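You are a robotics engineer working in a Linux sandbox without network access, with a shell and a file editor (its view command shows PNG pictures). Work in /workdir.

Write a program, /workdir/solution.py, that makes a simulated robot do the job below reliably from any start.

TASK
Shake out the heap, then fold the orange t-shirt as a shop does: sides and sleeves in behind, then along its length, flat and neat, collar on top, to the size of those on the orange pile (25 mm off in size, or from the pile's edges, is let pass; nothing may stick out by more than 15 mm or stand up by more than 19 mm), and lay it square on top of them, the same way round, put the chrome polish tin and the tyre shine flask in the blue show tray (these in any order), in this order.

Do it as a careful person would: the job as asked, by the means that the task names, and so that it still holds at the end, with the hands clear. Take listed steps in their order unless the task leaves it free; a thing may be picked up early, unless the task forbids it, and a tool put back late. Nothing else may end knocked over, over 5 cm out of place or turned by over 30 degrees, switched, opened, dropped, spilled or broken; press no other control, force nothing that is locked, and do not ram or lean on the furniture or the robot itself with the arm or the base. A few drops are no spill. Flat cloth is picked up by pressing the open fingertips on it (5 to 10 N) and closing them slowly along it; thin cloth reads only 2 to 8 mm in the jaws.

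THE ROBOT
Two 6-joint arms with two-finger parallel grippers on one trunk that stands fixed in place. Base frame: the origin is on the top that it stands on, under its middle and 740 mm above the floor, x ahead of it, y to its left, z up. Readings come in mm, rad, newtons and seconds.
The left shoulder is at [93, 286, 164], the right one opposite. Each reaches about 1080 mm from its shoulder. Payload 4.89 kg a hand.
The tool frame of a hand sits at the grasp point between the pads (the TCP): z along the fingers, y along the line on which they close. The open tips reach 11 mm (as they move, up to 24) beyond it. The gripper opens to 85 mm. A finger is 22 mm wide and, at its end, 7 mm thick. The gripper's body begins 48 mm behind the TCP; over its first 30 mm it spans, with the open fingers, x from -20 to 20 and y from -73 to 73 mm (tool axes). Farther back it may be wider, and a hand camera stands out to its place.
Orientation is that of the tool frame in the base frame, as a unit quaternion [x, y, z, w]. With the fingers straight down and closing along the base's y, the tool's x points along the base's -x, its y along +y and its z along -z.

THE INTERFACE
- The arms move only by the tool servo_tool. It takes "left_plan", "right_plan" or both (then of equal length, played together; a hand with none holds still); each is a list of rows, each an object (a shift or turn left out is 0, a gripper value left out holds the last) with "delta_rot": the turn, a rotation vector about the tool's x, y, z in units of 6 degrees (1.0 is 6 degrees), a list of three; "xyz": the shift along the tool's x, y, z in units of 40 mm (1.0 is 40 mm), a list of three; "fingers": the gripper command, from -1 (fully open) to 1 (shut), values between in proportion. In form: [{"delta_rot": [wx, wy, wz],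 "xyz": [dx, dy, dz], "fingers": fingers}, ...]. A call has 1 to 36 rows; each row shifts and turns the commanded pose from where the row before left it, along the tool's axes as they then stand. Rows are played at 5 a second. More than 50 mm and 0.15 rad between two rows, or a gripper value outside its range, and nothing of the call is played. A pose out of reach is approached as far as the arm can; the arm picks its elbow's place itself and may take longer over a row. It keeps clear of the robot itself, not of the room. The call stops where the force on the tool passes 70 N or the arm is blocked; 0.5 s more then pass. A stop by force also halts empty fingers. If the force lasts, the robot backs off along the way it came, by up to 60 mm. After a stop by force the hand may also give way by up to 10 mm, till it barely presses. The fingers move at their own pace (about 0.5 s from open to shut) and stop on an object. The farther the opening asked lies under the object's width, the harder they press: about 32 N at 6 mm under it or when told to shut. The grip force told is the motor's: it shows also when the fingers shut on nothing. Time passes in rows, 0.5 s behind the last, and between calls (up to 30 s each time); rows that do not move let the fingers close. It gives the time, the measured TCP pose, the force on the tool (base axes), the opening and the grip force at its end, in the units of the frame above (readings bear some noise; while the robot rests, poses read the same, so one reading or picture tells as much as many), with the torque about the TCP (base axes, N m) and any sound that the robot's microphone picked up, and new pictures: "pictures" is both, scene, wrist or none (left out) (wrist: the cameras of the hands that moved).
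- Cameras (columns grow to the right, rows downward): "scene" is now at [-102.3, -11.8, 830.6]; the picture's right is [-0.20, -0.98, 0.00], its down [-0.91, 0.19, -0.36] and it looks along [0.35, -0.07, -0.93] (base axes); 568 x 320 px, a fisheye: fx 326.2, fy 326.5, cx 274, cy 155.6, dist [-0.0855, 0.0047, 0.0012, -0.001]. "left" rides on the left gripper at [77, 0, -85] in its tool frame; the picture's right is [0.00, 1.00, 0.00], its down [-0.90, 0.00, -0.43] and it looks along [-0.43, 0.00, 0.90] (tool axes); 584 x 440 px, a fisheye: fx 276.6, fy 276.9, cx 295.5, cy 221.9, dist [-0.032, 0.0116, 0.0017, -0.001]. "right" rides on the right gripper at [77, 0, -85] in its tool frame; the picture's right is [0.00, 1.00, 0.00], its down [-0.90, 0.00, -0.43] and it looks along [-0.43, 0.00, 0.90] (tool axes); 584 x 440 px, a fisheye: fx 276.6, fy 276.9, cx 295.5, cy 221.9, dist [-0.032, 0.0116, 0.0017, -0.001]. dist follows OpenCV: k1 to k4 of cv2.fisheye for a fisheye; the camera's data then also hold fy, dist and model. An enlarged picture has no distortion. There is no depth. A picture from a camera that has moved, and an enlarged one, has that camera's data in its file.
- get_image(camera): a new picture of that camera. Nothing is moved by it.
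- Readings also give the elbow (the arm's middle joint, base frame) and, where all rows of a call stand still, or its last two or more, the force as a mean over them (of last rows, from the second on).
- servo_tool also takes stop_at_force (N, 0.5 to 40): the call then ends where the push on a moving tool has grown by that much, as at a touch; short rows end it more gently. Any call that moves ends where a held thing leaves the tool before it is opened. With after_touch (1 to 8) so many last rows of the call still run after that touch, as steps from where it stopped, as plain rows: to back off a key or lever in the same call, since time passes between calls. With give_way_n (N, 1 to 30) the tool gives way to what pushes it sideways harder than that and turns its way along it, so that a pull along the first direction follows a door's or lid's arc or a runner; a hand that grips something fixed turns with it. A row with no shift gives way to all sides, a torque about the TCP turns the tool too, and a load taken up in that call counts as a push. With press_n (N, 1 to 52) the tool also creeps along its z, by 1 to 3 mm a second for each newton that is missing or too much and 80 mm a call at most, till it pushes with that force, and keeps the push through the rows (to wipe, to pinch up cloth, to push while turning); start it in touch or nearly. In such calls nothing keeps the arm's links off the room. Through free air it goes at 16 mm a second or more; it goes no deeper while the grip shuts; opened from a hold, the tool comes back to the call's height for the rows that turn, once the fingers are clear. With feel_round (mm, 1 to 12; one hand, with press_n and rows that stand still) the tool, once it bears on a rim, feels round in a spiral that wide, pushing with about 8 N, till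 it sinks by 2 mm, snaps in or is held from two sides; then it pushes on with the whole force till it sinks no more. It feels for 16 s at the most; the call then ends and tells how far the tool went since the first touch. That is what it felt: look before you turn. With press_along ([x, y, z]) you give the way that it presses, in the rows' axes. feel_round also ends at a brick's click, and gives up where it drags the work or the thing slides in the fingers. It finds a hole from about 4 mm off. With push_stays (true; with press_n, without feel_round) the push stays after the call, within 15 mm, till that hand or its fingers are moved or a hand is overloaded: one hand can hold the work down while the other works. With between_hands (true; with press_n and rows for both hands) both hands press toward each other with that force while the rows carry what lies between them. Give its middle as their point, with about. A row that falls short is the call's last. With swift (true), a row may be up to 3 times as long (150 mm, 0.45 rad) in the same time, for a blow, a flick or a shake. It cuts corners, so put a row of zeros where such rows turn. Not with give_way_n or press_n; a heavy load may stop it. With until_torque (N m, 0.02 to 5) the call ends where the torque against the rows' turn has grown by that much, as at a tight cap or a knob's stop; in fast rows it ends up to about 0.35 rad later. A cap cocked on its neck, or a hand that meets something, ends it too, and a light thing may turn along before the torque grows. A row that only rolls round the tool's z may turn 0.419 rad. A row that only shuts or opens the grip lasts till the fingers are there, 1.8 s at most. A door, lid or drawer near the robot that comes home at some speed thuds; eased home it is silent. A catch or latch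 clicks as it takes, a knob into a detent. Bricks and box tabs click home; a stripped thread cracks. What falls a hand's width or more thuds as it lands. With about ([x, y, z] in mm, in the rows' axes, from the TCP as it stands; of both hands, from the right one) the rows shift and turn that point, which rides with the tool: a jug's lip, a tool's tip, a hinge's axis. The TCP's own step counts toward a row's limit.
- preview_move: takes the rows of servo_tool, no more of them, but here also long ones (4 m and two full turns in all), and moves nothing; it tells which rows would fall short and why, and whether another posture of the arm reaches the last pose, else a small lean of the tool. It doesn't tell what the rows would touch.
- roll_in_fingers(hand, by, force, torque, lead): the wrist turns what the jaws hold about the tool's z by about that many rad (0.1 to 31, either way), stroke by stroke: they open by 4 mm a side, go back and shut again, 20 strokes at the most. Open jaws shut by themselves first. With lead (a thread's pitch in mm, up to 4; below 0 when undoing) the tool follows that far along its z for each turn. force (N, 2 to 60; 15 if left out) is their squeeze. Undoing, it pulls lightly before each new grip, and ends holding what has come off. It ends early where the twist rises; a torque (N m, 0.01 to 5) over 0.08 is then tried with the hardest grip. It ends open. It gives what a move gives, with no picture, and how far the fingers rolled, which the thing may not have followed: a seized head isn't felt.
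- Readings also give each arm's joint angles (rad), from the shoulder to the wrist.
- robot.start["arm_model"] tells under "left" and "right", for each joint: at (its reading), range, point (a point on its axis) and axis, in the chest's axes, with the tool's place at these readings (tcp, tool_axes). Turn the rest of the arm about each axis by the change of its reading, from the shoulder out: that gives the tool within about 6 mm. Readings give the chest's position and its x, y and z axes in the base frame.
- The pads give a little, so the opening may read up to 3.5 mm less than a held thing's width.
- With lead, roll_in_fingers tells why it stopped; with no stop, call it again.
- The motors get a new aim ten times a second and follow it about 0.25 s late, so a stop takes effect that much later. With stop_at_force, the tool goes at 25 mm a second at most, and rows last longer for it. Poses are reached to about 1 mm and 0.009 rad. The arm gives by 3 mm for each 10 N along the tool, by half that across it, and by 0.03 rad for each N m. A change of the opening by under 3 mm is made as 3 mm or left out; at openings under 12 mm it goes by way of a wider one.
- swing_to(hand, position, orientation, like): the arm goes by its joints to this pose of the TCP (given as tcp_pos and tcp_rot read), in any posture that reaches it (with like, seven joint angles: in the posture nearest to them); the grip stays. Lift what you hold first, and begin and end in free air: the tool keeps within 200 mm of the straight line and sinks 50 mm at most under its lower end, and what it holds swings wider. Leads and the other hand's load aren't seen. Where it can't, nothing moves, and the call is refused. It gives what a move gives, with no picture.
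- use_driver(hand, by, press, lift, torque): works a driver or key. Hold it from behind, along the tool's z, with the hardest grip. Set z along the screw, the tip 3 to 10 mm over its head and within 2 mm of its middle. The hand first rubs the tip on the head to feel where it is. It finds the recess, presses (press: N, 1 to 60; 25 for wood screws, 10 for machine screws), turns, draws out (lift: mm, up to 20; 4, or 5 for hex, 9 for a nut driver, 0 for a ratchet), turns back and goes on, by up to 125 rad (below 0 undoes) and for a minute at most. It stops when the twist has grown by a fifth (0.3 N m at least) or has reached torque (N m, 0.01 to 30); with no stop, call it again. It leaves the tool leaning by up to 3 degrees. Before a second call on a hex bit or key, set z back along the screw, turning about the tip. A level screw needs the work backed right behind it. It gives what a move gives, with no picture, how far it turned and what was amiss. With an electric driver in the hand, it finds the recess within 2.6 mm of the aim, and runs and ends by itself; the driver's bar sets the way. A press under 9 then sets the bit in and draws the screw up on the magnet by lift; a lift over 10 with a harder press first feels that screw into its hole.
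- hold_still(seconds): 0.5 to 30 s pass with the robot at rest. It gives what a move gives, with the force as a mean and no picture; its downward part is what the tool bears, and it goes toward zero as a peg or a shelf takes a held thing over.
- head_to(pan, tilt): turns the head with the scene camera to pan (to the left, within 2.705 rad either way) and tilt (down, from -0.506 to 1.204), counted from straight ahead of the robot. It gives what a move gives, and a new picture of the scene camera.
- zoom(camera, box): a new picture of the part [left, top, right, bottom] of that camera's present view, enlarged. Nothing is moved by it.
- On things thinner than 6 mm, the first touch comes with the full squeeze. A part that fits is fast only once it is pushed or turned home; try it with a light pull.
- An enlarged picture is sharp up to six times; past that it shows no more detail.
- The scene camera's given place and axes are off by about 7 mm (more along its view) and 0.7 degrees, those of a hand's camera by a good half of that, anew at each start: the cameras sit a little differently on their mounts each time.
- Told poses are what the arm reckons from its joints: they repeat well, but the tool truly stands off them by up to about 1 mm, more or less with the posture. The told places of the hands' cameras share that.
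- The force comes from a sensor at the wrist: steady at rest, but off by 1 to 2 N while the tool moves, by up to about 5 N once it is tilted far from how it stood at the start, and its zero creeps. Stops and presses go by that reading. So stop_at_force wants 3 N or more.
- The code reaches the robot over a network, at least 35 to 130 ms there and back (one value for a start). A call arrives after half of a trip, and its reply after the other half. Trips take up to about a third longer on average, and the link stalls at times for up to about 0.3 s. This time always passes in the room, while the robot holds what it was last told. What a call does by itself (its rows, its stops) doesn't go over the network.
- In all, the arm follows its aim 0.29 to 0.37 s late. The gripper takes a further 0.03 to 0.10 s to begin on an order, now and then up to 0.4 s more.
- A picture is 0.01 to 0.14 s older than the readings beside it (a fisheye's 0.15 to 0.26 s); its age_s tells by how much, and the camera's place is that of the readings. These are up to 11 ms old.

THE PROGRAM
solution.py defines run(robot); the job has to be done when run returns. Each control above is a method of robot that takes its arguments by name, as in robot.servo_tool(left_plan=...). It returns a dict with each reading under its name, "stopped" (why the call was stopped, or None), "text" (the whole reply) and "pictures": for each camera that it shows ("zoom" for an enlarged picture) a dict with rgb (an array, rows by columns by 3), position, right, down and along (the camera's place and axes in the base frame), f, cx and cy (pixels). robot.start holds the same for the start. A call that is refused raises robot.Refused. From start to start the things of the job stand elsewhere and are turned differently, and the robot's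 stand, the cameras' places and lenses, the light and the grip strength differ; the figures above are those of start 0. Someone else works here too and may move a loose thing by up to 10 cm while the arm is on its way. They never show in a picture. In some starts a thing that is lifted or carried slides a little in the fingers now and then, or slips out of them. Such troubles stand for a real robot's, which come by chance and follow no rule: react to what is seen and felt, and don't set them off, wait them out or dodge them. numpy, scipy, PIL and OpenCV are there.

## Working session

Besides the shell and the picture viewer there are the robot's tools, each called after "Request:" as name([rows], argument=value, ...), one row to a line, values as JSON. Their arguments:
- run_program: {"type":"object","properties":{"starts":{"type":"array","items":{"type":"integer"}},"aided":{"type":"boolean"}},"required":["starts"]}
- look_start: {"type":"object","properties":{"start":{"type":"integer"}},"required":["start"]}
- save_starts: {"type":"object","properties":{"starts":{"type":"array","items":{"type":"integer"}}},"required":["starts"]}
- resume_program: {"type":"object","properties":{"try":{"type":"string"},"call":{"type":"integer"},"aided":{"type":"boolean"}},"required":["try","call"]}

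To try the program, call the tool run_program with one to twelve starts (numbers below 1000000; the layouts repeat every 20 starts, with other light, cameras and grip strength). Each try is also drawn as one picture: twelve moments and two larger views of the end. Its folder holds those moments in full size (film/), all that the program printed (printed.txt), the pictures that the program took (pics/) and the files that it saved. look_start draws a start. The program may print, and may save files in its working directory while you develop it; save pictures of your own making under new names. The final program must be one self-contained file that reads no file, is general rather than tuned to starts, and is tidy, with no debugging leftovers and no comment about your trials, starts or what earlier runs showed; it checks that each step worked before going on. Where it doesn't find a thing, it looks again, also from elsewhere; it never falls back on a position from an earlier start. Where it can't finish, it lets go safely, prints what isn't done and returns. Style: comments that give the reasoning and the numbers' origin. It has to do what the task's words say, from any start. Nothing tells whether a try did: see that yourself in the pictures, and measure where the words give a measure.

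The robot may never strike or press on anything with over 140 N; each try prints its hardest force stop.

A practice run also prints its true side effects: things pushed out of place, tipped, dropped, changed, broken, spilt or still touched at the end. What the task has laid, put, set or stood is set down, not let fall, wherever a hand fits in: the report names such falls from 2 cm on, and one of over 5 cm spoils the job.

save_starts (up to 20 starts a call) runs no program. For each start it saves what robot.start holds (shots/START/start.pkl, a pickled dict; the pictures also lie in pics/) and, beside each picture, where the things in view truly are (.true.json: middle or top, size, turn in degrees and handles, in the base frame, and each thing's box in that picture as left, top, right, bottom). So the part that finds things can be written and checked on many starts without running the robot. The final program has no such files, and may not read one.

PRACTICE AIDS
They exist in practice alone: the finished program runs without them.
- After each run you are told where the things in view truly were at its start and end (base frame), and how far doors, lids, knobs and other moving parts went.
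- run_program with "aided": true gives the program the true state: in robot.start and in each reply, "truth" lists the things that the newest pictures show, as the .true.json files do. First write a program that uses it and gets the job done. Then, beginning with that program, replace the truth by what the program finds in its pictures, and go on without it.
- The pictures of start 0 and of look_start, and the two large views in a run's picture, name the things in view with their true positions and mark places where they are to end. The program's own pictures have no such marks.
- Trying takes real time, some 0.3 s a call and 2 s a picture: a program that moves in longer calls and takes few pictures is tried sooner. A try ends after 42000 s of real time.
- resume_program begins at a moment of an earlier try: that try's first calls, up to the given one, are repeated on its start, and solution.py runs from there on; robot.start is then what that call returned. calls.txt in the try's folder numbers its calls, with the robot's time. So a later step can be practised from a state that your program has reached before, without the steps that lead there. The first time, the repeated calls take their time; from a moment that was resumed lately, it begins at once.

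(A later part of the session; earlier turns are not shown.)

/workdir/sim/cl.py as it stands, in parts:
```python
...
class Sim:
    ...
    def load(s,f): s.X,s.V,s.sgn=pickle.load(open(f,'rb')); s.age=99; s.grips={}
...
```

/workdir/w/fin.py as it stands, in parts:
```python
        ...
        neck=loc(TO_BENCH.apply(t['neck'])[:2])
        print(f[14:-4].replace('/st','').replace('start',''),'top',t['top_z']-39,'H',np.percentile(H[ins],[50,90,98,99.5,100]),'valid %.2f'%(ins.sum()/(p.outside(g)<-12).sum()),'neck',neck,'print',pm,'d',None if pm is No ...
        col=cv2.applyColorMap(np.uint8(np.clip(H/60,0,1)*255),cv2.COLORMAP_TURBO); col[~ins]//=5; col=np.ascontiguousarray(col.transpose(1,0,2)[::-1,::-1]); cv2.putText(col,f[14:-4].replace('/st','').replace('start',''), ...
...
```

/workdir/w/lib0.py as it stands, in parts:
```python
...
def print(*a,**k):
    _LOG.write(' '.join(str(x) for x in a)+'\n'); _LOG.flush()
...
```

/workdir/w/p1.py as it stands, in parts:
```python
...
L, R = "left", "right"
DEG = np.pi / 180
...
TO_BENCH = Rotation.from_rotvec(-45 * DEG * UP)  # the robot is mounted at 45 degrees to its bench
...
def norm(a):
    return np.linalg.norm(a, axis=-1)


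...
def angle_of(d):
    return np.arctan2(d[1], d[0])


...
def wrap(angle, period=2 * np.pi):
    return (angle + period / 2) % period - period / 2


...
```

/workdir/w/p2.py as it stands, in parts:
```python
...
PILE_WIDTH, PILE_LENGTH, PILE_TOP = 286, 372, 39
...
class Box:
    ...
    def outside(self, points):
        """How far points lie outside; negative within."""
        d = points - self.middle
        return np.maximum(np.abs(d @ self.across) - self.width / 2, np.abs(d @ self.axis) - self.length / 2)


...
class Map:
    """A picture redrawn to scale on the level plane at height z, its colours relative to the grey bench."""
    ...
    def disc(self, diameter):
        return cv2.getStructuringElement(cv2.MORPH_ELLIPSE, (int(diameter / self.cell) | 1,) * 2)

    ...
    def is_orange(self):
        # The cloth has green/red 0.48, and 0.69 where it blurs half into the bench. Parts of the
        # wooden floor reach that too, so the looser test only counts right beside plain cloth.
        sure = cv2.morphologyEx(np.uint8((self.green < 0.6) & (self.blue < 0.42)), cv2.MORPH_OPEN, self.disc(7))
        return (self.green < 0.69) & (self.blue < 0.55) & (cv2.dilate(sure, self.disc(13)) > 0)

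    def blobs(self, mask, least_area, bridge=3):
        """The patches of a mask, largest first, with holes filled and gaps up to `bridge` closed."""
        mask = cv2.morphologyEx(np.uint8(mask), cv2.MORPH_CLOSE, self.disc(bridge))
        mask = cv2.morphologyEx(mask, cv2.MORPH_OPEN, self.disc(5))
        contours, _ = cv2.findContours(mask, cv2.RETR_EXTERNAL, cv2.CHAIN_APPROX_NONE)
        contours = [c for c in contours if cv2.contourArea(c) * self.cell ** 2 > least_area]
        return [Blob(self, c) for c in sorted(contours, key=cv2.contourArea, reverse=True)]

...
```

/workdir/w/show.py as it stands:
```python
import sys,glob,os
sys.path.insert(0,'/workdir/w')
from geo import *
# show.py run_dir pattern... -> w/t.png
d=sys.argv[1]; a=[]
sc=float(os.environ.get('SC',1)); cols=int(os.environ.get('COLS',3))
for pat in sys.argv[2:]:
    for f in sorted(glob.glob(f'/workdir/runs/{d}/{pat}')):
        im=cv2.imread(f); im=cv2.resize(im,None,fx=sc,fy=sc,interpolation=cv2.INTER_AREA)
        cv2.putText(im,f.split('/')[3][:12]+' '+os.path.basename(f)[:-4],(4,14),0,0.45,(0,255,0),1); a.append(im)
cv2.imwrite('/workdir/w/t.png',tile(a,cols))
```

View /workdir/w/t.png

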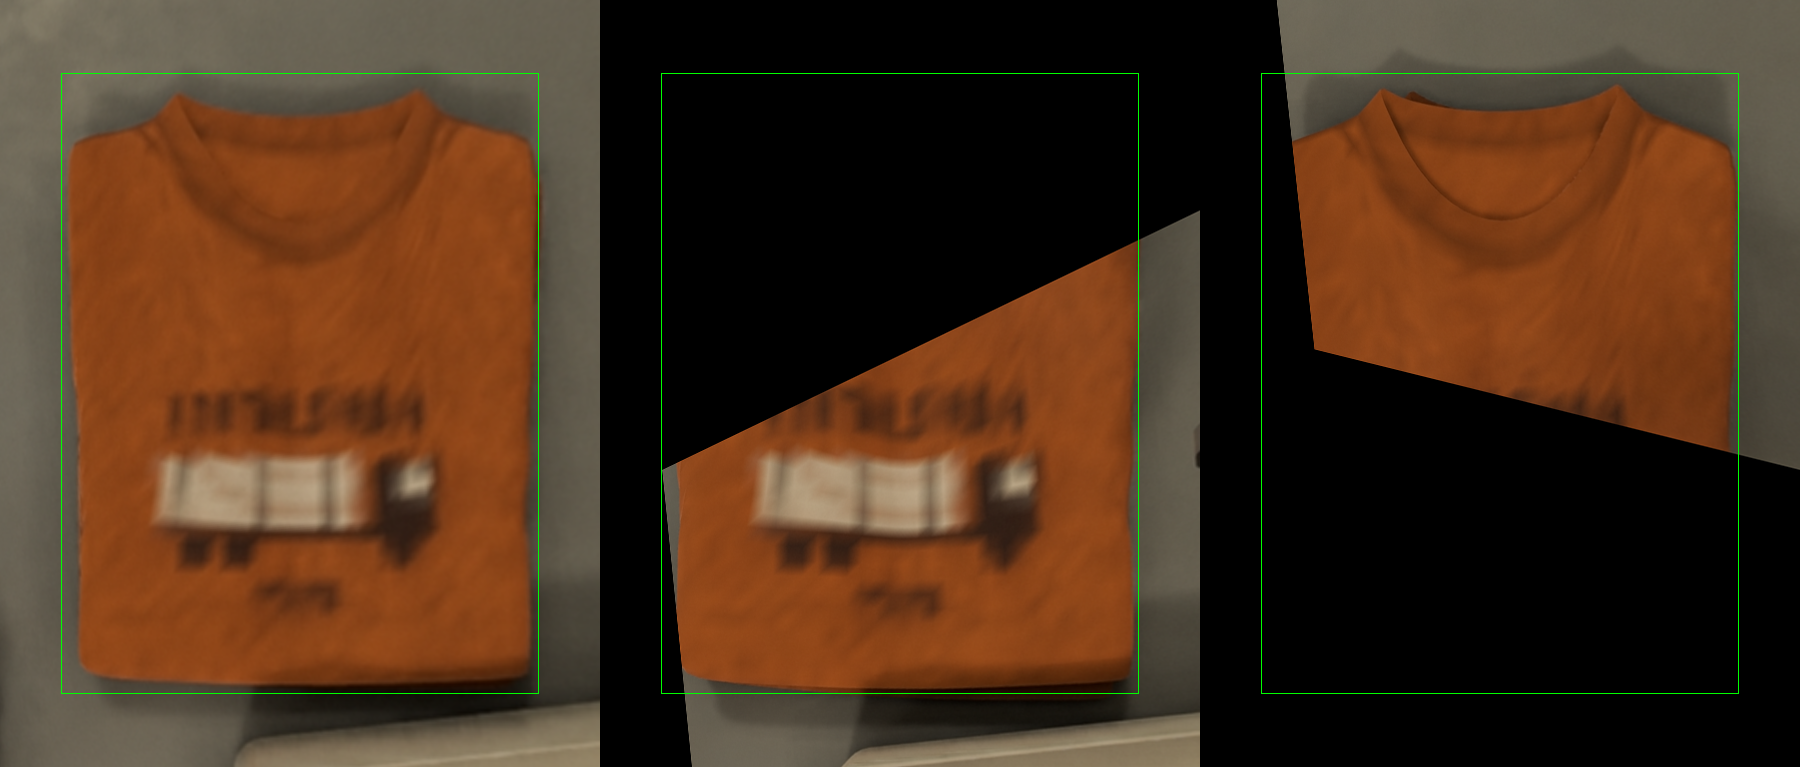

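```bash
cd /workdir && python3 - <<'E'
s=open('w/fin.py').read()
s=s.replace("        print(f[14:-4]","""        cs=[Map(P,PILE_TOP+16,p.middle-240,p.middle+240,2) for P in two]; org=cs[0].blobs(cs[0].is_orange()&cs[1].is_orange(),5e4)[0]
        fp=cs[0].blobs(org.mask&(H>5),1e4)[0]; q=loc(fp.points); inner=cv2.erode(np.uint8(org.mask),cs[0].disc(45))>0; C=np.array(sorted(map(tuple,loc(TO_BENCH.apply(t['corners'])[:,:2])),key=lambda c:(c[1]>0,c[0])))
        print(f[14:-4].replace('/st','').replace('start','')[:7],f[-5],'top',t['top_z']-39,'H',np.percentile(H[inner],[50,98,99.5,100]),'neck',neck[1].round(),'fold',C[:2,1].mean().round(),'cx',C[:,0].mean().round(),'| fp',q.mean(0),int(fp.area/100),np.percentile(q[:,0],[1,99]),np.percentile(q[:,1],[1,99]),'out %.0f'%p.outside(org.outline).max(),'ang %.1f'%(wrap(angle_of(fp.box.axis)-angle_of(p.axis),np.pi/2)/DEG)); ins=fp.mask
        if 0: print(f[14:-4]""")
open('w/fin2.py','w').write(s)
E
python3 w/fin2.py '01[4-7]_*'; python3 w/mom.py '01[57]_*' fold_hem | sed 's/zin[^]]*//g'; grep -A6 -h '^== stack' runs/015_start25/log.txt | head -0; python3 w/mom.py '015_*' stack | sed 's/zin[^]]*//g'
```

```text
014_0_1 k top 46.0 H [24. 42. 44. 44.] neck 163.0 fold -151.0 cx -3.0 | fp [-6. -3.] 905 [-150.  131.] [-160.  165.] out 19 ang -3.0
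014_1_1 k top 46.0 H [22. 44. 46. 58.] neck 138.0 fold -179.0 cx 2.0 | fp [  1. -32.] 894 [-142.  147.] [-181.  137.] out 13 ang -1.2
014_18_ k top 46.0 H [30. 42. 44. 44.] neck 154.0 fold -158.0 cx 2.0 | fp [  3. -11.] 882 [-135.  143.] [-164.  161.] out 12 ang 5.4
014_3_1 k top 50.0 H [24. 36. 44. 48.] neck 139.0 fold -158.0 cx 2.0 | fp [ 1. -9.] 895 [-138.  139.] [-164.  156.] out 8 ang 1.2
014_7_1 k top 64.0 H [28. 44. 58. 64.] neck 79.0 fold -178.0 cx 4.0 | fp [  7. -34.] 884 [-128.  143.] [-191.  128.] out 14 ang 2.9
014_9_1 k top 47.0 H [30. 42. 44. 44.] neck 121.0 fold -172.0 cx 0.0 | fp [ -1. -21.] 873 [-139.  133.] [-175.  138.] out 5 ang -1.9
015_22_ A top 48.0 H [18. 36. 40. 40.] neck 138.0 fold -154.0 cx 0.0 | fp [  5. -26.] 783 [-134.  148.] [-159.  122.] out 14 ang -0.8
015_22_ B top 48.0 H [22. 38. 40. 40.] neck 142.0 fold -153.0 cx 2.0 | fp [  6. -21.] 809 [-133.  148.] [-159.  131.] out 15 ang 0.1
015_22_ C top 41.0 H [16. 30. 32. 34.] neck 142.0 fold -159.0 cx 0.0 | fp [  5. -25.] 789 [-136.  147.] [-159.  126.] out 10 ang 0.8
015_24_ A top 55.0 H [26. 48. 52. 52.] neck 124.0 fold -171.0 cx 2.0 | fp [ -2. -13.] 908 [-148.  141.] [-165.  143.] out 15 ang 1.4
015_24_ B top 57.0 H [28. 44. 46. 48.] neck 189.0 fold -123.0 cx -5.0 | fp [-7. 16.] 856 [-147.  133.] [-136.  170.] out 13 ang -2.3
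015_24_ C top 49.0 H [24. 38. 40. 42.] neck 189.0 fold -123.0 cx -8.0 | fp [-6. 17.] 861 [-147.  132.] [-135.  171.] out 13 ang -0.4
015_25_ A top 77.0 H [34. 62. 66. 78.] neck 102.0 fold -138.0 cx 29.0 | fp [ 21. -15.] 728 [-122.  158.] [-162.  157.] out 26 ang 14.8
015_25_ B top 73.0 H [34. 58. 60. 62.] neck 192.0 fold -108.0 cx 18.0 | fp [24.  6.] 741 [-126.  166.] [-149.  179.] out 32 ang 21.3
015_25_ C top 59.0 H [30. 46. 48. 48.] neck 187.0 fold -109.0 cx 19.0 | fp [24.  7.] 732 [-130.  164.] [-150.  181.] out 29 ang 22.7
015_28_ A top 55.0 H [32. 54. 54. 62.] neck 126.0 fold -149.0 cx 0.0 | fp [  0. -15.] 877 [-139.  137.] [-171.  146.] out 6 ang 1.6
015_28_ B top 55.0 H [30. 54. 54. 62.] neck 129.0 fold -149.0 cx -0.0 | fp [  1. -14.] 872 [-138.  138.] [-170.  146.] out 6 ang 1.6
015_28_ C top 47.0 H [28. 48. 48. 50.] neck 123.0 fold -155.0 cx -1.0 | fp [ -1. -16.] 871 [-139.  137.] [-171.  142.] out 8 ang 2.3
015_31_ A top 53.0 H [28. 50. 52. 52.] neck 138.0 fold -155.0 cx 7.0 | fp [  2. -10.] 871 [-139.  142.] [-162.  147.] out 5 ang 0.4
015_31_ B top 53.0 H [28. 48. 50. 50.] neck 171.0 fold -106.0 cx -8.0 | fp [-3. 13.] 892 [-152.  137.] [-146.  172.] out 23 ang -4.5
015_31_ C top 45.0 H [26. 42. 44. 44.] neck 171.0 fold -112.0 cx -11.0 | fp [-4. 14.] 900 [-155.  136.] [-146.  172.] out 25 ang -8.6
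015_32_ A top 51.0 H [28. 50. 52. 52.] neck 163.0 fold -138.0 cx 4.0 | fp [ 4. -4.] 912 [-141.  147.] [-158.  164.] out 13 ang 1.6
015_32_ B top 51.0 H [26. 50. 52. 52.] neck 163.0 fold -137.0 cx 4.0 | fp [ 4. -5.] 907 [-141.  147.] [-158.  163.] out 13 ang 1.6
015_32_ C top 42.0 H [24. 40. 42. 42.] neck 162.0 fold -139.0 cx 4.0 | fp [ 3. -4.] 920 [-142.  146.] [-159.  164.] out 11 ang 1.6
017_26_ A top 50.0 H [26. 42. 42. 42.] neck 128.0 fold -160.0 cx 5.0 | fp [  1. -27.] 844 [-143.  142.] [-169.  136.] out 9 ang -0.0
017_26_ B top 38.0 H [20. 32. 34. 36.] neck 129.0 fold -167.0 cx 1.0 | fp [  1. -28.] 827 [-144.  143.] [-169.  138.] out 9 ang -0.6
017_33_ A top 43.0 H [24. 38. 38. 38.] neck 149.0 fold -163.0 cx -3.0 | fp [ -2. -19.] 856 [-142.  132.] [-169.  150.] out 8 ang 2.7
017_33_ B top 35.0 H [18. 30. 30. 30.] neck 148.0 fold -165.0 cx -3.0 | fp [ -3. -20.] 851 [-142.  130.] [-170.  148.] out 6 ang 0.1
017_34_ A top 42.0 H [18. 30. 32. 36.] neck 152.0 fold -160.0 cx 1.0 | fp [ -1. -14.] 905 [-152.  141.] [-164.  157.] out 18 ang -1.4
017_34_ B top 33.0 H [16. 20. 24. 24.] neck 153.0 fold -155.0 cx -1.0 | fp [ -3. -12.] 914 [-152.  139.] [-165.  157.] out 17 ang -3.0
017_35_ A top 43.0 H [30. 44. 46. 48.] neck 133.0 fold -173.0 cx -6.0 | fp [ -3. -25.] 878 [-138.  129.] [-184.  140.] out 7 ang -2.6
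017_37_ A top 49.0 H [30. 46. 48. 50.] neck 149.0 fold -154.0 cx 1.0 | fp [ 0. -9.] 894 [-137.  139.] [-168.  154.] out 7 ang 0.2
017_37_ B top 38.0 H [26. 34. 36. 36.] neck 149.0 fold -156.0 cx -0.0 | fp [-0. -8.] 889 [-138.  137.] [-165.  154.] out 3 ang 0.4
017_39_ A top 46.0 H [16. 26. 34. 38.] neck 139.0 fold -164.0 cx -5.0 | fp [  0. -20.] 884 [-143.  139.] [-169.  141.] out 8 ang 2.8
017_39_ B top 31.0 H [16. 22. 24. 24.] neck 139.0 fold -168.0 cx -5.0 | fp [ -1. -20.] 887 [-143.  138.] [-170.  139.] out 7 ang 0.4
0.7151710987091064
015_start22 fold_hem | l [g70.4 F 2.5 Fv-0.2 at   59 ] [g 7.0 F 5.3 Fv-0.3 at  -35 ] | r [g70.4 F 3.0 Fv 0.7 at  -33 ] [g 8.0 F 3.8 Fv-0.2 at    8 ]
015_start24 fold_hem | l [g70.5 F 2.4 Fv 0.1 at   -8 ] [g 6.5 F 4.0 Fv-3.0 at   24 ] | r [g69.9 F 1.9 Fv 0.8 at -101 ] [g 3.9 F 2.6 Fv 1.1 at   28 ]
015_start25 fold_hem | l [g70.4 F 1.8 Fv 0.6 at   28 ] [g 7.9 F 4.0 Fv-0.7 at   22 ] | r [g70.7 F 4.0 Fv 0.6 at  -55 ] [g 6.5 F 6.8 Fv-2.0 at  -26 ]
015_start28 fold_hem | l [g70.7 F 4.1 Fv 1.2 at  -23 ] [g 5.3 F 5.3 Fv-0.9 at  -17 ] | r [g70.3 F 2.1 Fv 0.5 at  -48 ] [g 7.2 F 4.1 Fv 1.0 at  -40 ]
015_start31 fold_hem | l [g70.5 F 3.7 Fv 1.3 at  -28 ] [g 3.2 F 4.5 Fv 0.9 at  -20 ] | r [g70.5 F 2.9 Fv 1.1 at  -70 ] [g 7.3 F 4.7 Fv-2.5 at  -24 ]
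015_start32 fold_hem | l [g70.3 F 3.4 Fv 0.3 at    7 ] [g 6.7 F 2.4 Fv-1.8 at   49 ] | r [g69.9 F 3.2 Fv 1.1 at  -64 ] [g 7.1 F 4.7 Fv-1.3 at  -46 ]
017_start26 fold_hem | l [g71.2 F 4.6 Fv 0.6 at   42 ] [g 4.1 F 6.0 Fv-0.8 at  -15 ] | r [g70.4 F 3.7 Fv 0.9 at  -31 ] [g 6.5 F 5.0 Fv-1.2 at  -15 ]
017_start33 fold_hem | l [g70.4 F 2.0 Fv-0.4 at   55 ] [g 5.3 F 3.8 Fv-0.8 at   16 ] | r [g70.4 F 2.7 Fv 0.1 at   13 ] [g 7.3 F 4.4 Fv-3.7 at   50 ]
017_start34 fold_hem | l [g70.4 F 3.8 Fv 0.1 at    0 ] [g 6.8 F 4.6 Fv-0.9 at    7 ] | r [g70.4 F 3.4 Fv 0.2 at  -10 ] [g 8.0 F 6.6 Fv-3.2 at    7 ]
017_start35 fold_hem | l [g70.4 F 3.0 Fv-0.1 at   27 ] [g 4.0 F 5.0 Fv-0.5 at  -26 ] | r [g70.4 F 3.5 Fv 0.2 at   -6 ] [g 5.2 F 4.7 Fv-4.2 at   52 ]
017_start37 fold_hem | l [g70.5 F 2.3 Fv 0.2 at   37 ] [g 7.5 F 5.2 Fv-1.0 at  -24 ] | r [g70.8 F 4.4 Fv 0.9 at  -44 ] [g 6.9 F 3.9 Fv-1.3 at    9 ]
017_start39 fold_hem | l [g70.3 F 2.4 Fv-0.6 at   43 ] [g 4.8 F 6.8 Fv-0.7 at  -28 ] | r [g70.1 F 2.9 Fv 0.3 at    2 ] [g 6.7 F 5.2 Fv-1.1 at    3 ]
015_start22 stack | l [g60.8 F 2.4 Fv 0.5 at    5 ] [g 8.0 F 9.8 Fv 0.2 at   -7 ] | r [g50.9 F 5.9 Fv 0.0 at  -40 ] [g 4.5 F 5.9 Fv 0.4 at   14 ]
015_start24 stack | l [g62.4 F 3.4 Fv 0.4 at  -15 ] [g 8.3 F 8.0 Fv-1.7 at   13 ] | r [g56.7 F 5.3 Fv-0.1 at  -13 ] [g 7.3 F 5.8 Fv-0.9 at   32 ]
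015_start25 stack | l [g49.1 F 2.0 Fv 0.1 at    6 ] [g 6.5 F 9.7 Fv-1.3 at   15 ] | r [g43.9 F 4.9 Fv-0.1 at  -19 ] [g 1.6 F 5.1 Fv-1.6 at   -5 ]
015_start28 stack | l [g77.5 F 2.4 Fv 0.2 at   17 ] [g 7.6 F 8.9 Fv 0.5 at   -5 ] | r [g65.7 F 1.6 Fv-0.8 at  103 ] [g 4.2 F 6.0 Fv-0.1 at    3 ]
015_start31 stack | l [g77.5 F 3.4 Fv-0.4 at   26 ] [g 8.9 F11.3 Fv-1.0 at    8 ] | r [g68.3 F 3.1 Fv 1.1 at  -39 ] [g 5.7 F 6.3 Fv-1.0 at    2 ]
015_start32 stack | l [g71.6 F 3.7 Fv 0.5 at   14 ] [g10.5 F12.5 Fv 1.4 at   18 ] | r [g60.1 F 5.3 Fv-0.4 at  -31 ] [g 6.3 F 7.2 Fv-0.9 at   -5 ]
```

View /workdir/w/t.png

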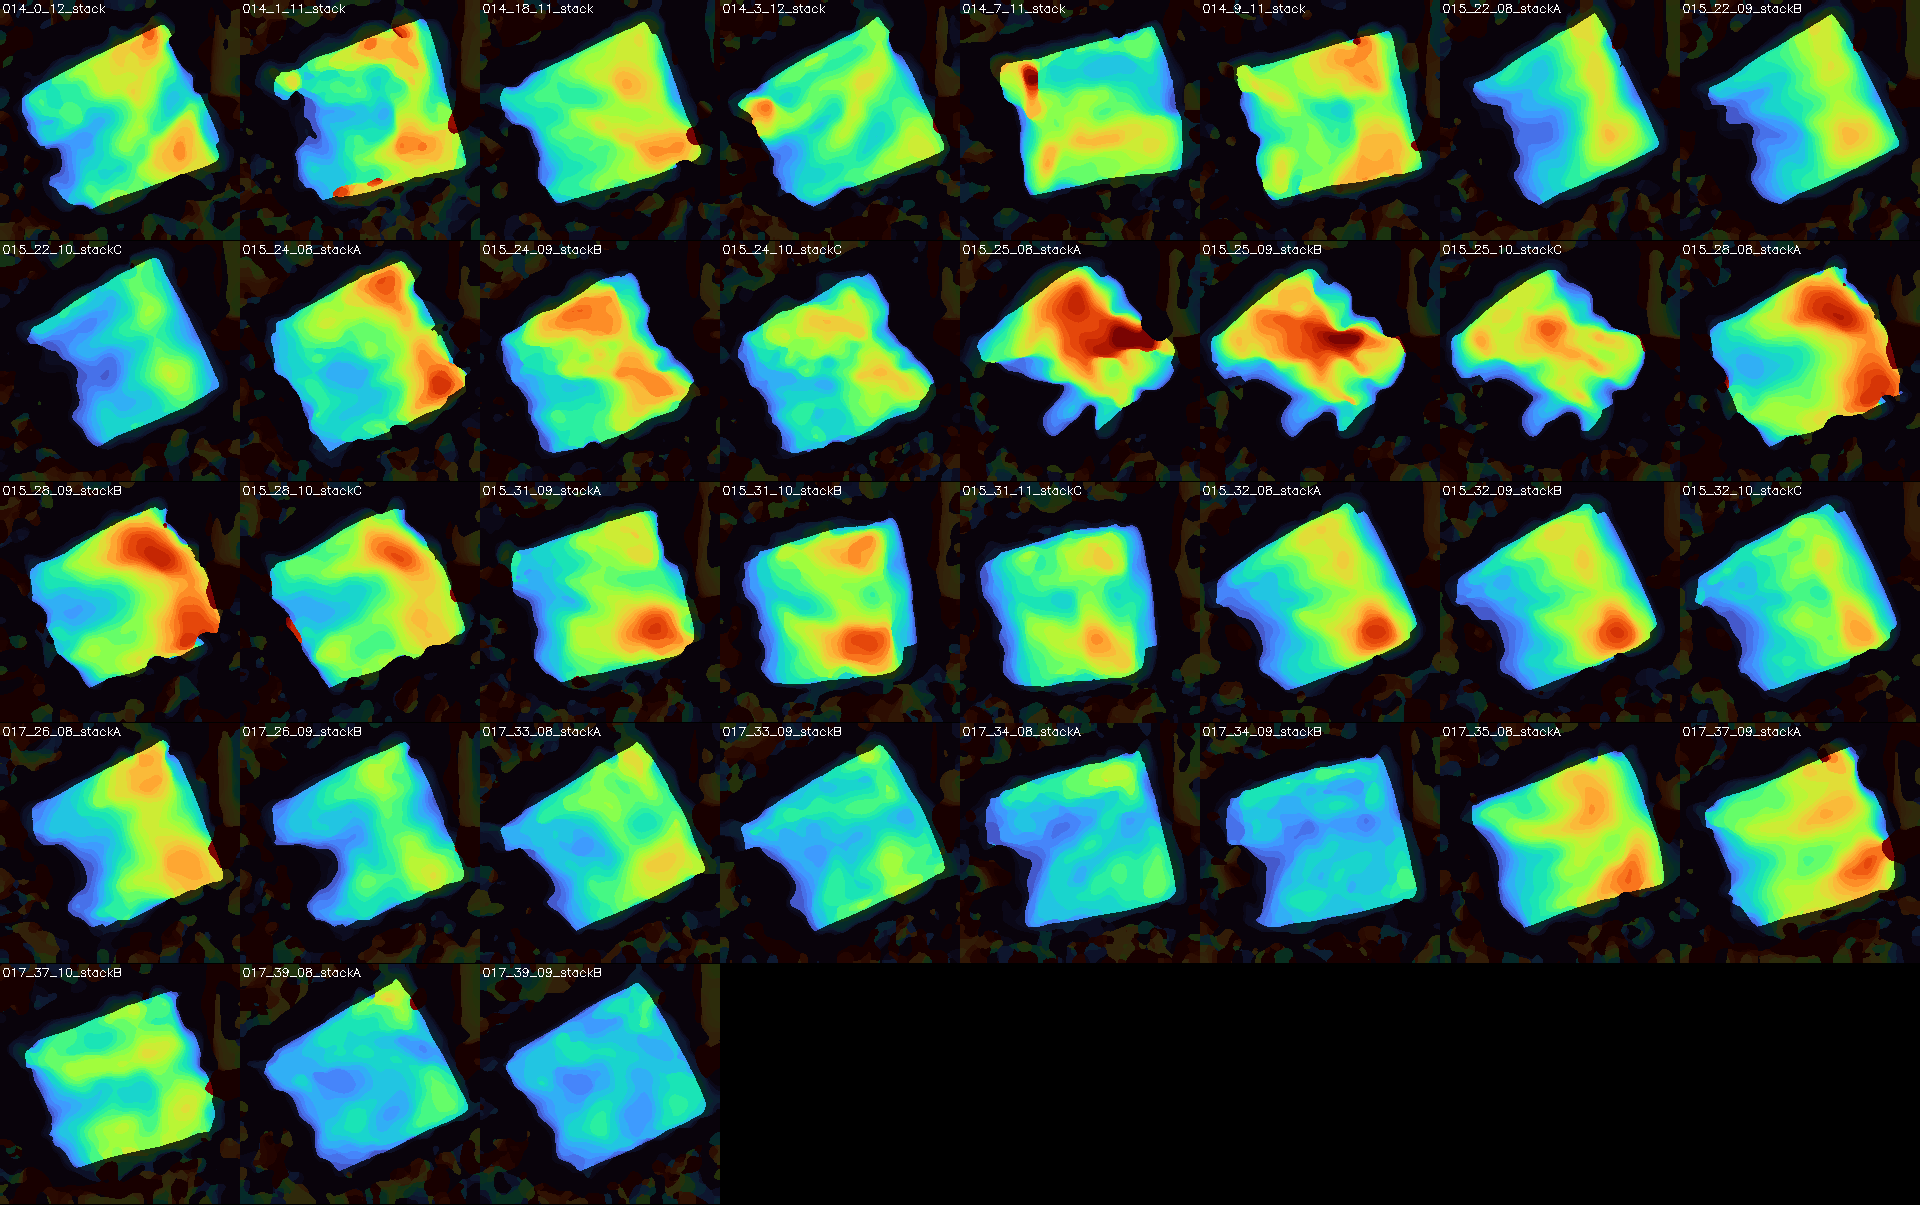

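```bash
cd /workdir && SC=0.8 COLS=4 python3 w/show.py '017_*' 'g_0[78]*'; cat w/dry.py | head -80
```

```text
# kinematic dry run of the rehearsal: a fake robot that follows the rows with IK
import sys,pickle,os,numpy as np
from scipy.spatial.transform import Rotation as Rot
os.makedirs('/tmp/dry',exist_ok=True); os.chdir('/tmp/dry')
K={}; exec(open('/workdir/w/lib0.py').read().replace("'log.txt'","'x.txt'"),K)
S={}; exec(''.join(open(f'/workdir/w/{n}.py').read() for n in ('p1','p2','p3','hx','r1')),S); globals().update({k:v for k,v in S.items() if k!='print' and not k.startswith('__')})
C={'__name__':'c'}; exec(open('/workdir/w/clear.py').read(),C)
class Fake:
    Refused=KeyError
    def __init__(s,n):
        s.start=pickle.load(open(f'/workdir/shots/{n}/start.pkl','rb')); s.st={k:v for k,v in s.start.items() if k not in('pictures','text')}
        s.arm={h:K['Arm'](s.start['arm_model'][h],np.array(s.start['chest position'])) for h in('left','right')}
        s.q={h:s.arm[h].at.copy() for h in s.arm}; s.t=0
    def servo_tool(s,left_plan=None,right_plan=None,swift=False,**k):
        Q={h:[s.q[h]] for h in s.q}
        for h,pl in(('left',left_plan),('right',right_plan)):
            if not pl: continue
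            p=np.array(s.st[h+'_tcp_pos']); R=Rot.from_quat(s.st[h+'_tcp_rot'])
            for i,r in enumerate(pl):
                d=np.array(r['xyz'])*40; w=np.array(r['delta_rot'])*np.radians(6); f=3 if swift else 1
                assert np.linalg.norm(d)<=50*f and np.linalg.norm(w)<=.15*f,(d,w)
                p=p+R.apply(d); R=R*Rot.from_rotvec(w); q=s.arm[h].ik(p,R,s.q[h])
                if 'fingers' in r: s.st[h+'_grip_width']=max(3,(1-r['fingers'])*42.5)
                if q is None: S['print']('   IKFAIL',h,i,B3(p).round(),s.q[h].round(2))
                else:
                    if np.abs(q-s.q[h]).max()>0.7: S['print']('   JUMP',h,i,(q-s.q[h]).round(2))
                    s.q[h]=q
                Q[h].append(s.q[h])
            s.st[h+'_joint angles']=list(s.q[h]); s.st[h+'_tcp_pos']=list(p); s.st[h+'_tcp_rot']=list(R.as_quat())
        c=min((C['clearance'](Q['left'][min(i,len(Q['left'])-1)],Q['right'][min(i,len(Q['right'])-1)]),i) for i in range(max(map(len,Q.values()))))
        if c[0][0]<75: S['print']('   CLOSE %.0f %s %s'%c[0],'row',c[1],'of',len(left_plan or right_plan))
        s.t+=0.2*len(left_plan or right_plan)+.6; s.st['time_s']=round(s.t,1)
        return dict(s.st,text='',stopped=None)
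LAY={1:(-495,275,921,4,14),0:(-445,258,850,21,0),3:(-395,337,941,70,-1),17:(-495,240,815,-23,-6),18:(-495,337,916,-4,-17),7:(-495,320,947,-23,4)}
class Heap:
    outline=np.array([[480.,-170],[600,-300],[650,-200]]); middle=np.array([600.,-230])
    def inward(s,p): return np.array([0.9,-0.43])
for n in map(int,sys.argv[1:]):
    S['print']('START',n); e,te,pu,pv,py=LAY[n]
    job=Job(Logged(Fake(n))); job.notes=[]; job.right_edge=e; job.left_edge=e+810; job.things_end=te; job.flask_end=te-100; job.home=job.pile=Box(vec(pu,pv),heading((90+py)*DEG),286,372); job.lane=(te+job.home.corners()[:,0].min())/2
    job.heap=Heap(); job.tray=Box(vec(187,-131),heading(117*DEG),130,170)
    def pic(h): raise Trouble('no picture')
    job.picture=pic
    sp=job.slide_pile
    def slide(goal): sp(goal); job.true=goal
    def fp(near,top=0,beside=None): job.withdraw(Pose(near+vec(17,0),440,0)); return job.true
    job.true=job.pile; job.slide_pile=slide; job.find_pile=fp
    rehearse(job,False)
```

View /workdir/w/t.png

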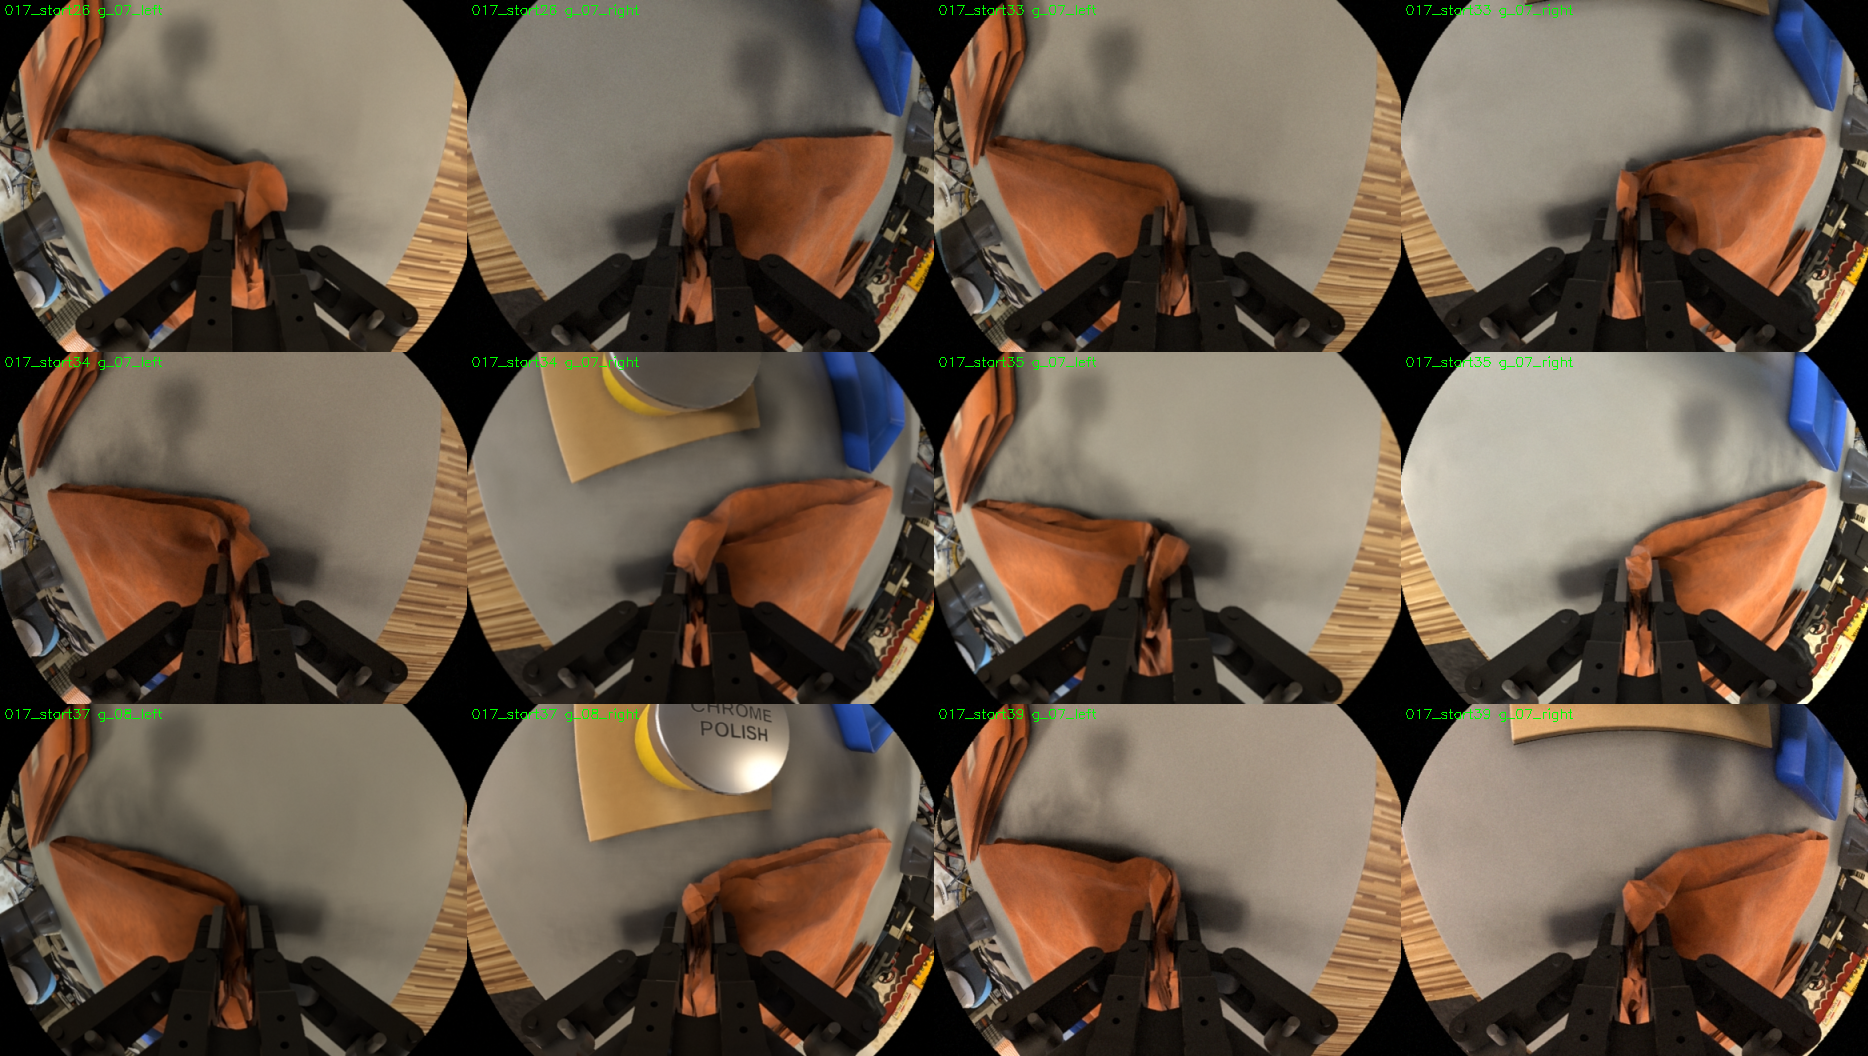

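```bash
cd /workdir && for d in runs/01[45]_*; do echo $d; grep -E 'truth folded' $d/log.txt | cut -c31-70 | tr '\n' ' '; grep -E -- '-> find_pile' $d/log.txt | cut -c20-44 | tr '\n' ' '; echo; done; grep -n -A14 '== return_pile' runs/015_start24/log.txt | cut -c1-330; python3 - <<'E'
import pickle,glob
from scipy.spatial.transform import Rotation as R
import numpy as np
B=R.from_rotvec([0,0,-np.pi/4])
for d in sorted(glob.glob('/workdir/runs/01[57]_*')):
    T={}
    for n,_,_,o in pickle.load(open(d+'/log.pkl','rb')):
        for t in reversed(o.get('truth') or []): T[t['name']]=t
    t=T['white washing tub']; c=B.apply(t['centre'])[:2]; corner=c+[-145,110]; p=T['folded orange t-shirt']; a=np.radians(p['yaw']+45); ax=np.array([np.cos(a),np.sin(a)]); m=B.apply(p['centre'])[:2]
    print(d[-11:],'tub corner',corner.round(),'in pile frame',round((corner-m)@[ax[1],-ax[0]]),round((corner-m)@ax))
E
```

```text
runs/014_start0
 Box([849.9  21.2] 0.0deg 286x372) max u  Box([846.4   7.8] 3.0deg 286x372) max u [850.5  17.9] 0.0deg 286x [851.3  18.9] 0.0deg 286x [725.5 -11.2] 26.6deg 286 [715.2  -3.7] 23.5deg 286 [714.7  -3.9] 23.9deg 286 [841.9  13.8] -0.7deg 286 
runs/014_start1
 Box([921.4   3.5] 14.0deg 286x372) max   Box([915.    4.2] 15.0deg 286x372) max  [923.1   3.8] 13.7deg 286 [924.1   4.4] 14.0deg 286 [775.7 -37.9] 16.5deg 286 [781.3 -42. ] 16.3deg 286 [782.5 -41.7] 15.9deg 286 [918.9  -1.1] 14.8deg 286 
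runs/014_start18
 Box([915.7  -3.5] -17.0deg 286x372) max  Box([917.1  -4.9] -13.0deg 286x372) max [917.6  -5.1] -15.9deg 28 [918.7  -4.7] -15.9deg 28 [771.9  -5.2] 18.4deg 286 [765.   -4.7] 24.2deg 286 [765.4  -5. ] 24.3deg 286 [910.9  -5.9] -6.8deg 286 
runs/014_start3
 Box([941.2  70. ] -1.0deg 286x372) max   Box([946.1  72.1] 5.0deg 286x372) max u [941.2  70.6] -0.6deg 286 [941.7  71.9] -0.6deg 286 [797.5  38.1] 26.6deg 286 [798.5  43.5] 25.0deg 286 [799.3  43.3] 25.0deg 286 [952.1  76.5] 3.9deg 286x 
runs/014_start7
 Box([946.8 -23.3] 4.0deg 286x372) max u  Box([939.7 -17.7] 5.0deg 286x372) max u [951.8 -24.3] 4.4deg 286x [952.8 -23.5] 4.8deg 286x [829.5 -45.2] 11.5deg 286 [834.1 -51.5] 11.6deg 286 [833.5 -50.9] 11.8deg 286 [950.9 -31.8] 5.0deg 286x 
runs/014_start9
 Box([958.8   4.2] 7.0deg 286x372) max u  Box([953.9  -3.5] 8.0deg 286x372) max u [962.    3.4] 7.1deg 286x [962.3   3.7] 7.2deg 286x [783.4 -34.8] 14.7deg 286 [782.1 -36.2] 12.8deg 286 [782.8 -36.2] 12.8deg 286 [954.4  -5.4] 5.8deg 286x 
runs/015_start22
 Box([902.3 -15.6] -10.0deg 286x372) max  Box([899.4 -19.8] -7.0deg 286x372) max  [904.4 -17.6] -9.5deg 286 [902.6 -14.7] -10.6deg 28 [737.  -34.1] 26.6deg 286 [741.2 -32.4] 27.4deg 286 [905.6 -20.1] -6.4deg 286 
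runs/015_start24
 Box([969.4   9.2] -2.0deg 286x372) max  [970.9   7.9] -1.7deg 286 [971.8   7.3] -1.2deg 286 [736.5 -47.8] 27.0deg 286 [723.3 -37.2] 26.6deg 286 
runs/015_start25
 Box([903.  -24.7] -1.0deg 286x372) max   Box([902.3 -12.7] 2.0deg 286x372) max u [905.  -25.2] -0.6deg 286 [905.7 -24.4] -1.2deg 286 [757.  -60.4] 26.2deg 286 [761.3 -50.2] 34.4deg 286 [914.2  -4.4] 10.3deg 286 [909.9   1.4] 4.8deg 286x 
runs/015_start28
 Box([893.1   0.7] 3.0deg 286x372) max u  Box([887.4 -14.8] 1.0deg 286x372) max u [895.8   2.2] 1.6deg 286x [913.2  -9.4] -1.4deg 286 [761.5 -46.2] 25.4deg 286 [756.8 -53.2] 25.4deg 286 [881.1 -18.8] 1.9deg 286x [885.3 -16.3] 0.0deg 286x 
runs/015_start31
 Box([917.1 -26.2] -2.0deg 286x372) max   Box([916.4 -48.1] 0.0deg 286x372) max u [920.8 -27.2] -1.2deg 286 [921. -27.] -1.2deg 286x3 [793.7 -48.4] 18.2deg 286 [773. -35.] 15.4deg 286x3 [903.2 -29.5] -2.7deg 286 [908.  -29.7] -2.8deg 286 
runs/015_start32
 Box([881.8  -9.2] -9.0deg 286x372) max   Box([876.8 -18.4] -6.0deg 286x372) max  [881.4  -6.9] -8.5deg 286 [880.3  -4.9] -9.5deg 286 [737.2 -23.4] 25.6deg 286 [733.1 -16.9] 26.6deg 286 [874.   -8.3] -2.8deg 286 
241:== return_pile () min 35.7
242-== find_pile ([736.5 -47.8], 49) min 35.7
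243-140 servo_tool  3 wall   1.2 t=239.4 | L [754.  -48.3 440.2] y0 l0 w85.0 g0 F[0.1 0.2 0.2] | R [  60.7 -480.   390.1] y44 l0 w85.0 g0 F[-0.4  0.3 -0.1] 
244-141 hold_still  0 wall   0.8 t=240.5 
245-142 zoom        0 wall   0.6 
246-  -> find_pile Box([723.3 -37.2] 26.6deg 286x372)
247-== slide_pile (Box([970.9   7.9] -1.7deg 286x372)) min 35.8
248-143 servo_tool  5 wall   1.6 t=242.4 | L [550.7 -87.2  79.8] y26 l20 w85.0 g0 F[ 0.6 -0.1  0.2] 
249-144 servo_tool 32 wall  81.4 t=247.7 | L [743.8   9.6  10. ] y6 l20 w85.0 g0 F[ 0.2 -0.5 -0.3] stopped in row 24 (left hand): the force on the tool passed its limit at 70 N (the readings are from after the stop); the commanded pose is now the measured one
250-      T [[827, 110, 58], [931, 95, 58], [922, -11, 44], [908, -66, 55]] [861, 163, 40] 0.26 88.0
251-!!! TROUBLE a move was stopped: stopped in row 24 (left hand): the force on the tool passed its limit at 70 N (the readings are from after the stop); the commanded pose is now the measured one
252-145 zoom        0 wall   2.5 
253-      T [[827, 110, 58], [931, 95, 58], [922, -11, 44], [908, -66, 55]] [861, 163, 40] 0.26 88.0
254-== put_down () min 37.2
255-146 servo_tool  2 wall  20.8 t=248.9 | L [744.4   9.1   9.6] y6 l20 w50.4 g0 F[ 0.8 -0.4 -0.8] | R [  60.1 -479.9  389.8] y44 l0 w49.9 g0 F[-0.5 -0.1 -0.4] 
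015_start22 tub corner [ 851. -257.] in pile frame -19 -241
015_start24 tub corner [ 846. -256.] in pile frame -90 -222
015_start25 tub corner [ 818. -248.] in pile frame -92 -232
015_start28 tub corner [ 846. -248.] in pile frame -45 -232
015_start31 tub corner [ 805. -259.] in pile frame -111 -211
015_start32 tub corner [ 857. -253.] in pile frame 5 -235
017_start26 tub corner [ 809. -251.] in pile frame -37 -205
017_start33 tub corner [ 850. -240.] in pile frame -4 -230
017_start34 tub corner [ 842. -255.] in pile frame 5 -202
017_start35 tub corner [ 852. -252.] in pile frame 9 -221
017_start37 tub corner [ 749. -240.] in pile frame -28 -198
017_start39 tub corner [ 835. -252.] in pile frame -3 -238
```

```bash
cd /workdir && python3 - <<'E'
import pickle,glob,re
from scipy.spatial.transform import Rotation as R
import numpy as np
B=R.from_rotvec([0,0,-np.pi/4])
for d in sorted(glob.glob('/workdir/runs/01[3-7]_*')):
    last={}; txt=open(d+'/log.txt').read().split('\n'); act={}; cur=''; hist=[]
    for l in txt:
        m=re.match(r'== (shake_out|lay_diagonal|lay_face_down|fold_side|fold_hem|turn_packet|slide_pile|stack|put_in_tray)',l)
        if m: cur=m.group(1)
        m=re.match(r'\s*(\d+) (servo|zoom|hold|get)',l)
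        if m: act[int(m.group(1))]=cur
    for n,_,_,o in pickle.load(open(d+'/log.pkl','rb')):
        T={}
        for t in reversed(o.get('truth') or []): T[t['name']]=t
        for k,t in T.items():
            if k in('orange t-shirt','meet tray'): continue
            c=B.apply(t['centre'])
            if k in last and np.linalg.norm(c-last[k][1])>3 and abs(c[2]-last[k][1][2])<15 and not (act[n]=='slide_pile' and 'folded' in k) and not (act[n]=='put_in_tray' and ('tin' in k or 'flask' in k)): print(d[-11:],k,last[k][0],act[last[k][0]],n,act[n],(c-last[k][1]).round())
            last[k]=(n,c)
E
grep -i force runs/015_start24/printed.txt | head
```

```text
017_start37 folded orange t-shirt 33 lay_face_down 41 fold_side [ 5. -5.  0.]
```

```bash
cd /workdir && grep -A16 '^== stack' runs/015_start28/log.txt | cut -c1-200; ls runs/015_start28 runs/015_start28/pics 2>/dev/null | tr '\n' ' '; SC=1 COLS=3 python3 w/show.py '015_start28' 'v_00*' 'v_06*' 'v_pile*' 's_07*'
```

```text
== stack (Blob(Box([ 462.2 -287.9] -3.4deg 283x352) area 90492 fill 0.90), Box([ 464.9 -289.4] -182.6deg 270x352)) min 29.6
== find_pile ([895.8   2.2]) min 29.6
 87 servo_tool  6 wall   1.6 t=174.2 | L [913.1   2.7 439. ] y0 l0 w85.0 g0 F[-0.5 -0.5  0.7] | R [  59.8 -479.5  389.9] y44 l0 w85.0 g0 F[-0.6  0.  -0.1] 
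 88 hold_still  0 wall   0.8 t=175.2 
 89 zoom        0 wall   0.6 
  -> find_pile Box([913.2  -9.4] -1.4deg 286x372)
== slide_pile (Box([751.7 -43.1] 25.0deg 286x372)) min 29.7
 90 servo_tool  5 wall   1.4 t=177.1 | L [1092.2   31.9   81. ] y-1 l0 w85.0 g0 F[ 0.1 -0.1  1.2] 
 91 servo_tool 25 wall   6.9 t=182.8 | L [894.2  73.3  88.7] y24 l0 w85.0 g0 F[-0.3 -0.4  0.3] 
== find_pile ([751.7 -43.1]) min 29.8
 92 servo_tool  4 wall   2.3 t=185.3 | L [771.9 -42.4 440.7] y0 l0 w85.0 g0 F[-0.9 -0.8  0. ] | R [  60.3 -480.5  389.9] y44 l0 w85.0 g0 F[ 0.3  0.1 -0.3] 
 93 hold_still  0 wall   0.9 t=186.4 
 94 zoom        0 wall   0.6 
  -> find_pile Box([761.5 -46.2] 25.4deg 286x372)
 95 servo_tool 10 wall   2.4 t=189.2 | L [ 564.2 -439.3   59.2] y177 l7 w77.1 g0 F[-0.5 -0.8  0.7] | R [ 349.5 -422.5   58.2] y-2 l8 w65.4 g0 F[ 0.1  0.4 -0.1] 
 96 servo_tool  2 wall  10.9 t=190.4 | L [ 567.3 -439.5    5.7] y177 l7 w77.5 g1 F[-0.  -0.6  3.1] | R [ 351.5 -423.7    5.6] y-2 l8 w65.7 g0 F[ 0.2 -0.5  1.5] 
      T [[409, -414, 10], [480, -429, 4], [414, -322, 21], [510, -292, 5]] [465, -448, 2] 0.27 43.0
runs/015_start28: calls.txt film.png g_04_left.png g_04_right.png g_07_left.png g_07_right.png log.pkl log.txt printed.txt s_01_after_.png s_02_after_shake_out.png s_03_after_lay_face_down.png s_04_after_fold_side.png s_05_after_fold_hem.png s_06_after_turn_packet.png s_07_after_turn_packet.png s_11_returned.png solution.py st_07_turn_packet.pkl st_08_stackA.pkl st_09_stackB.pkl st_10_stackC.pkl v_00_.png v_01_shake_out.png v_02_lay_face_down.png v_03_fold_side.png v_04_fold_hem.png v_05_turn_packet.png v_06_turn_packet.png v_pile.png 
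```

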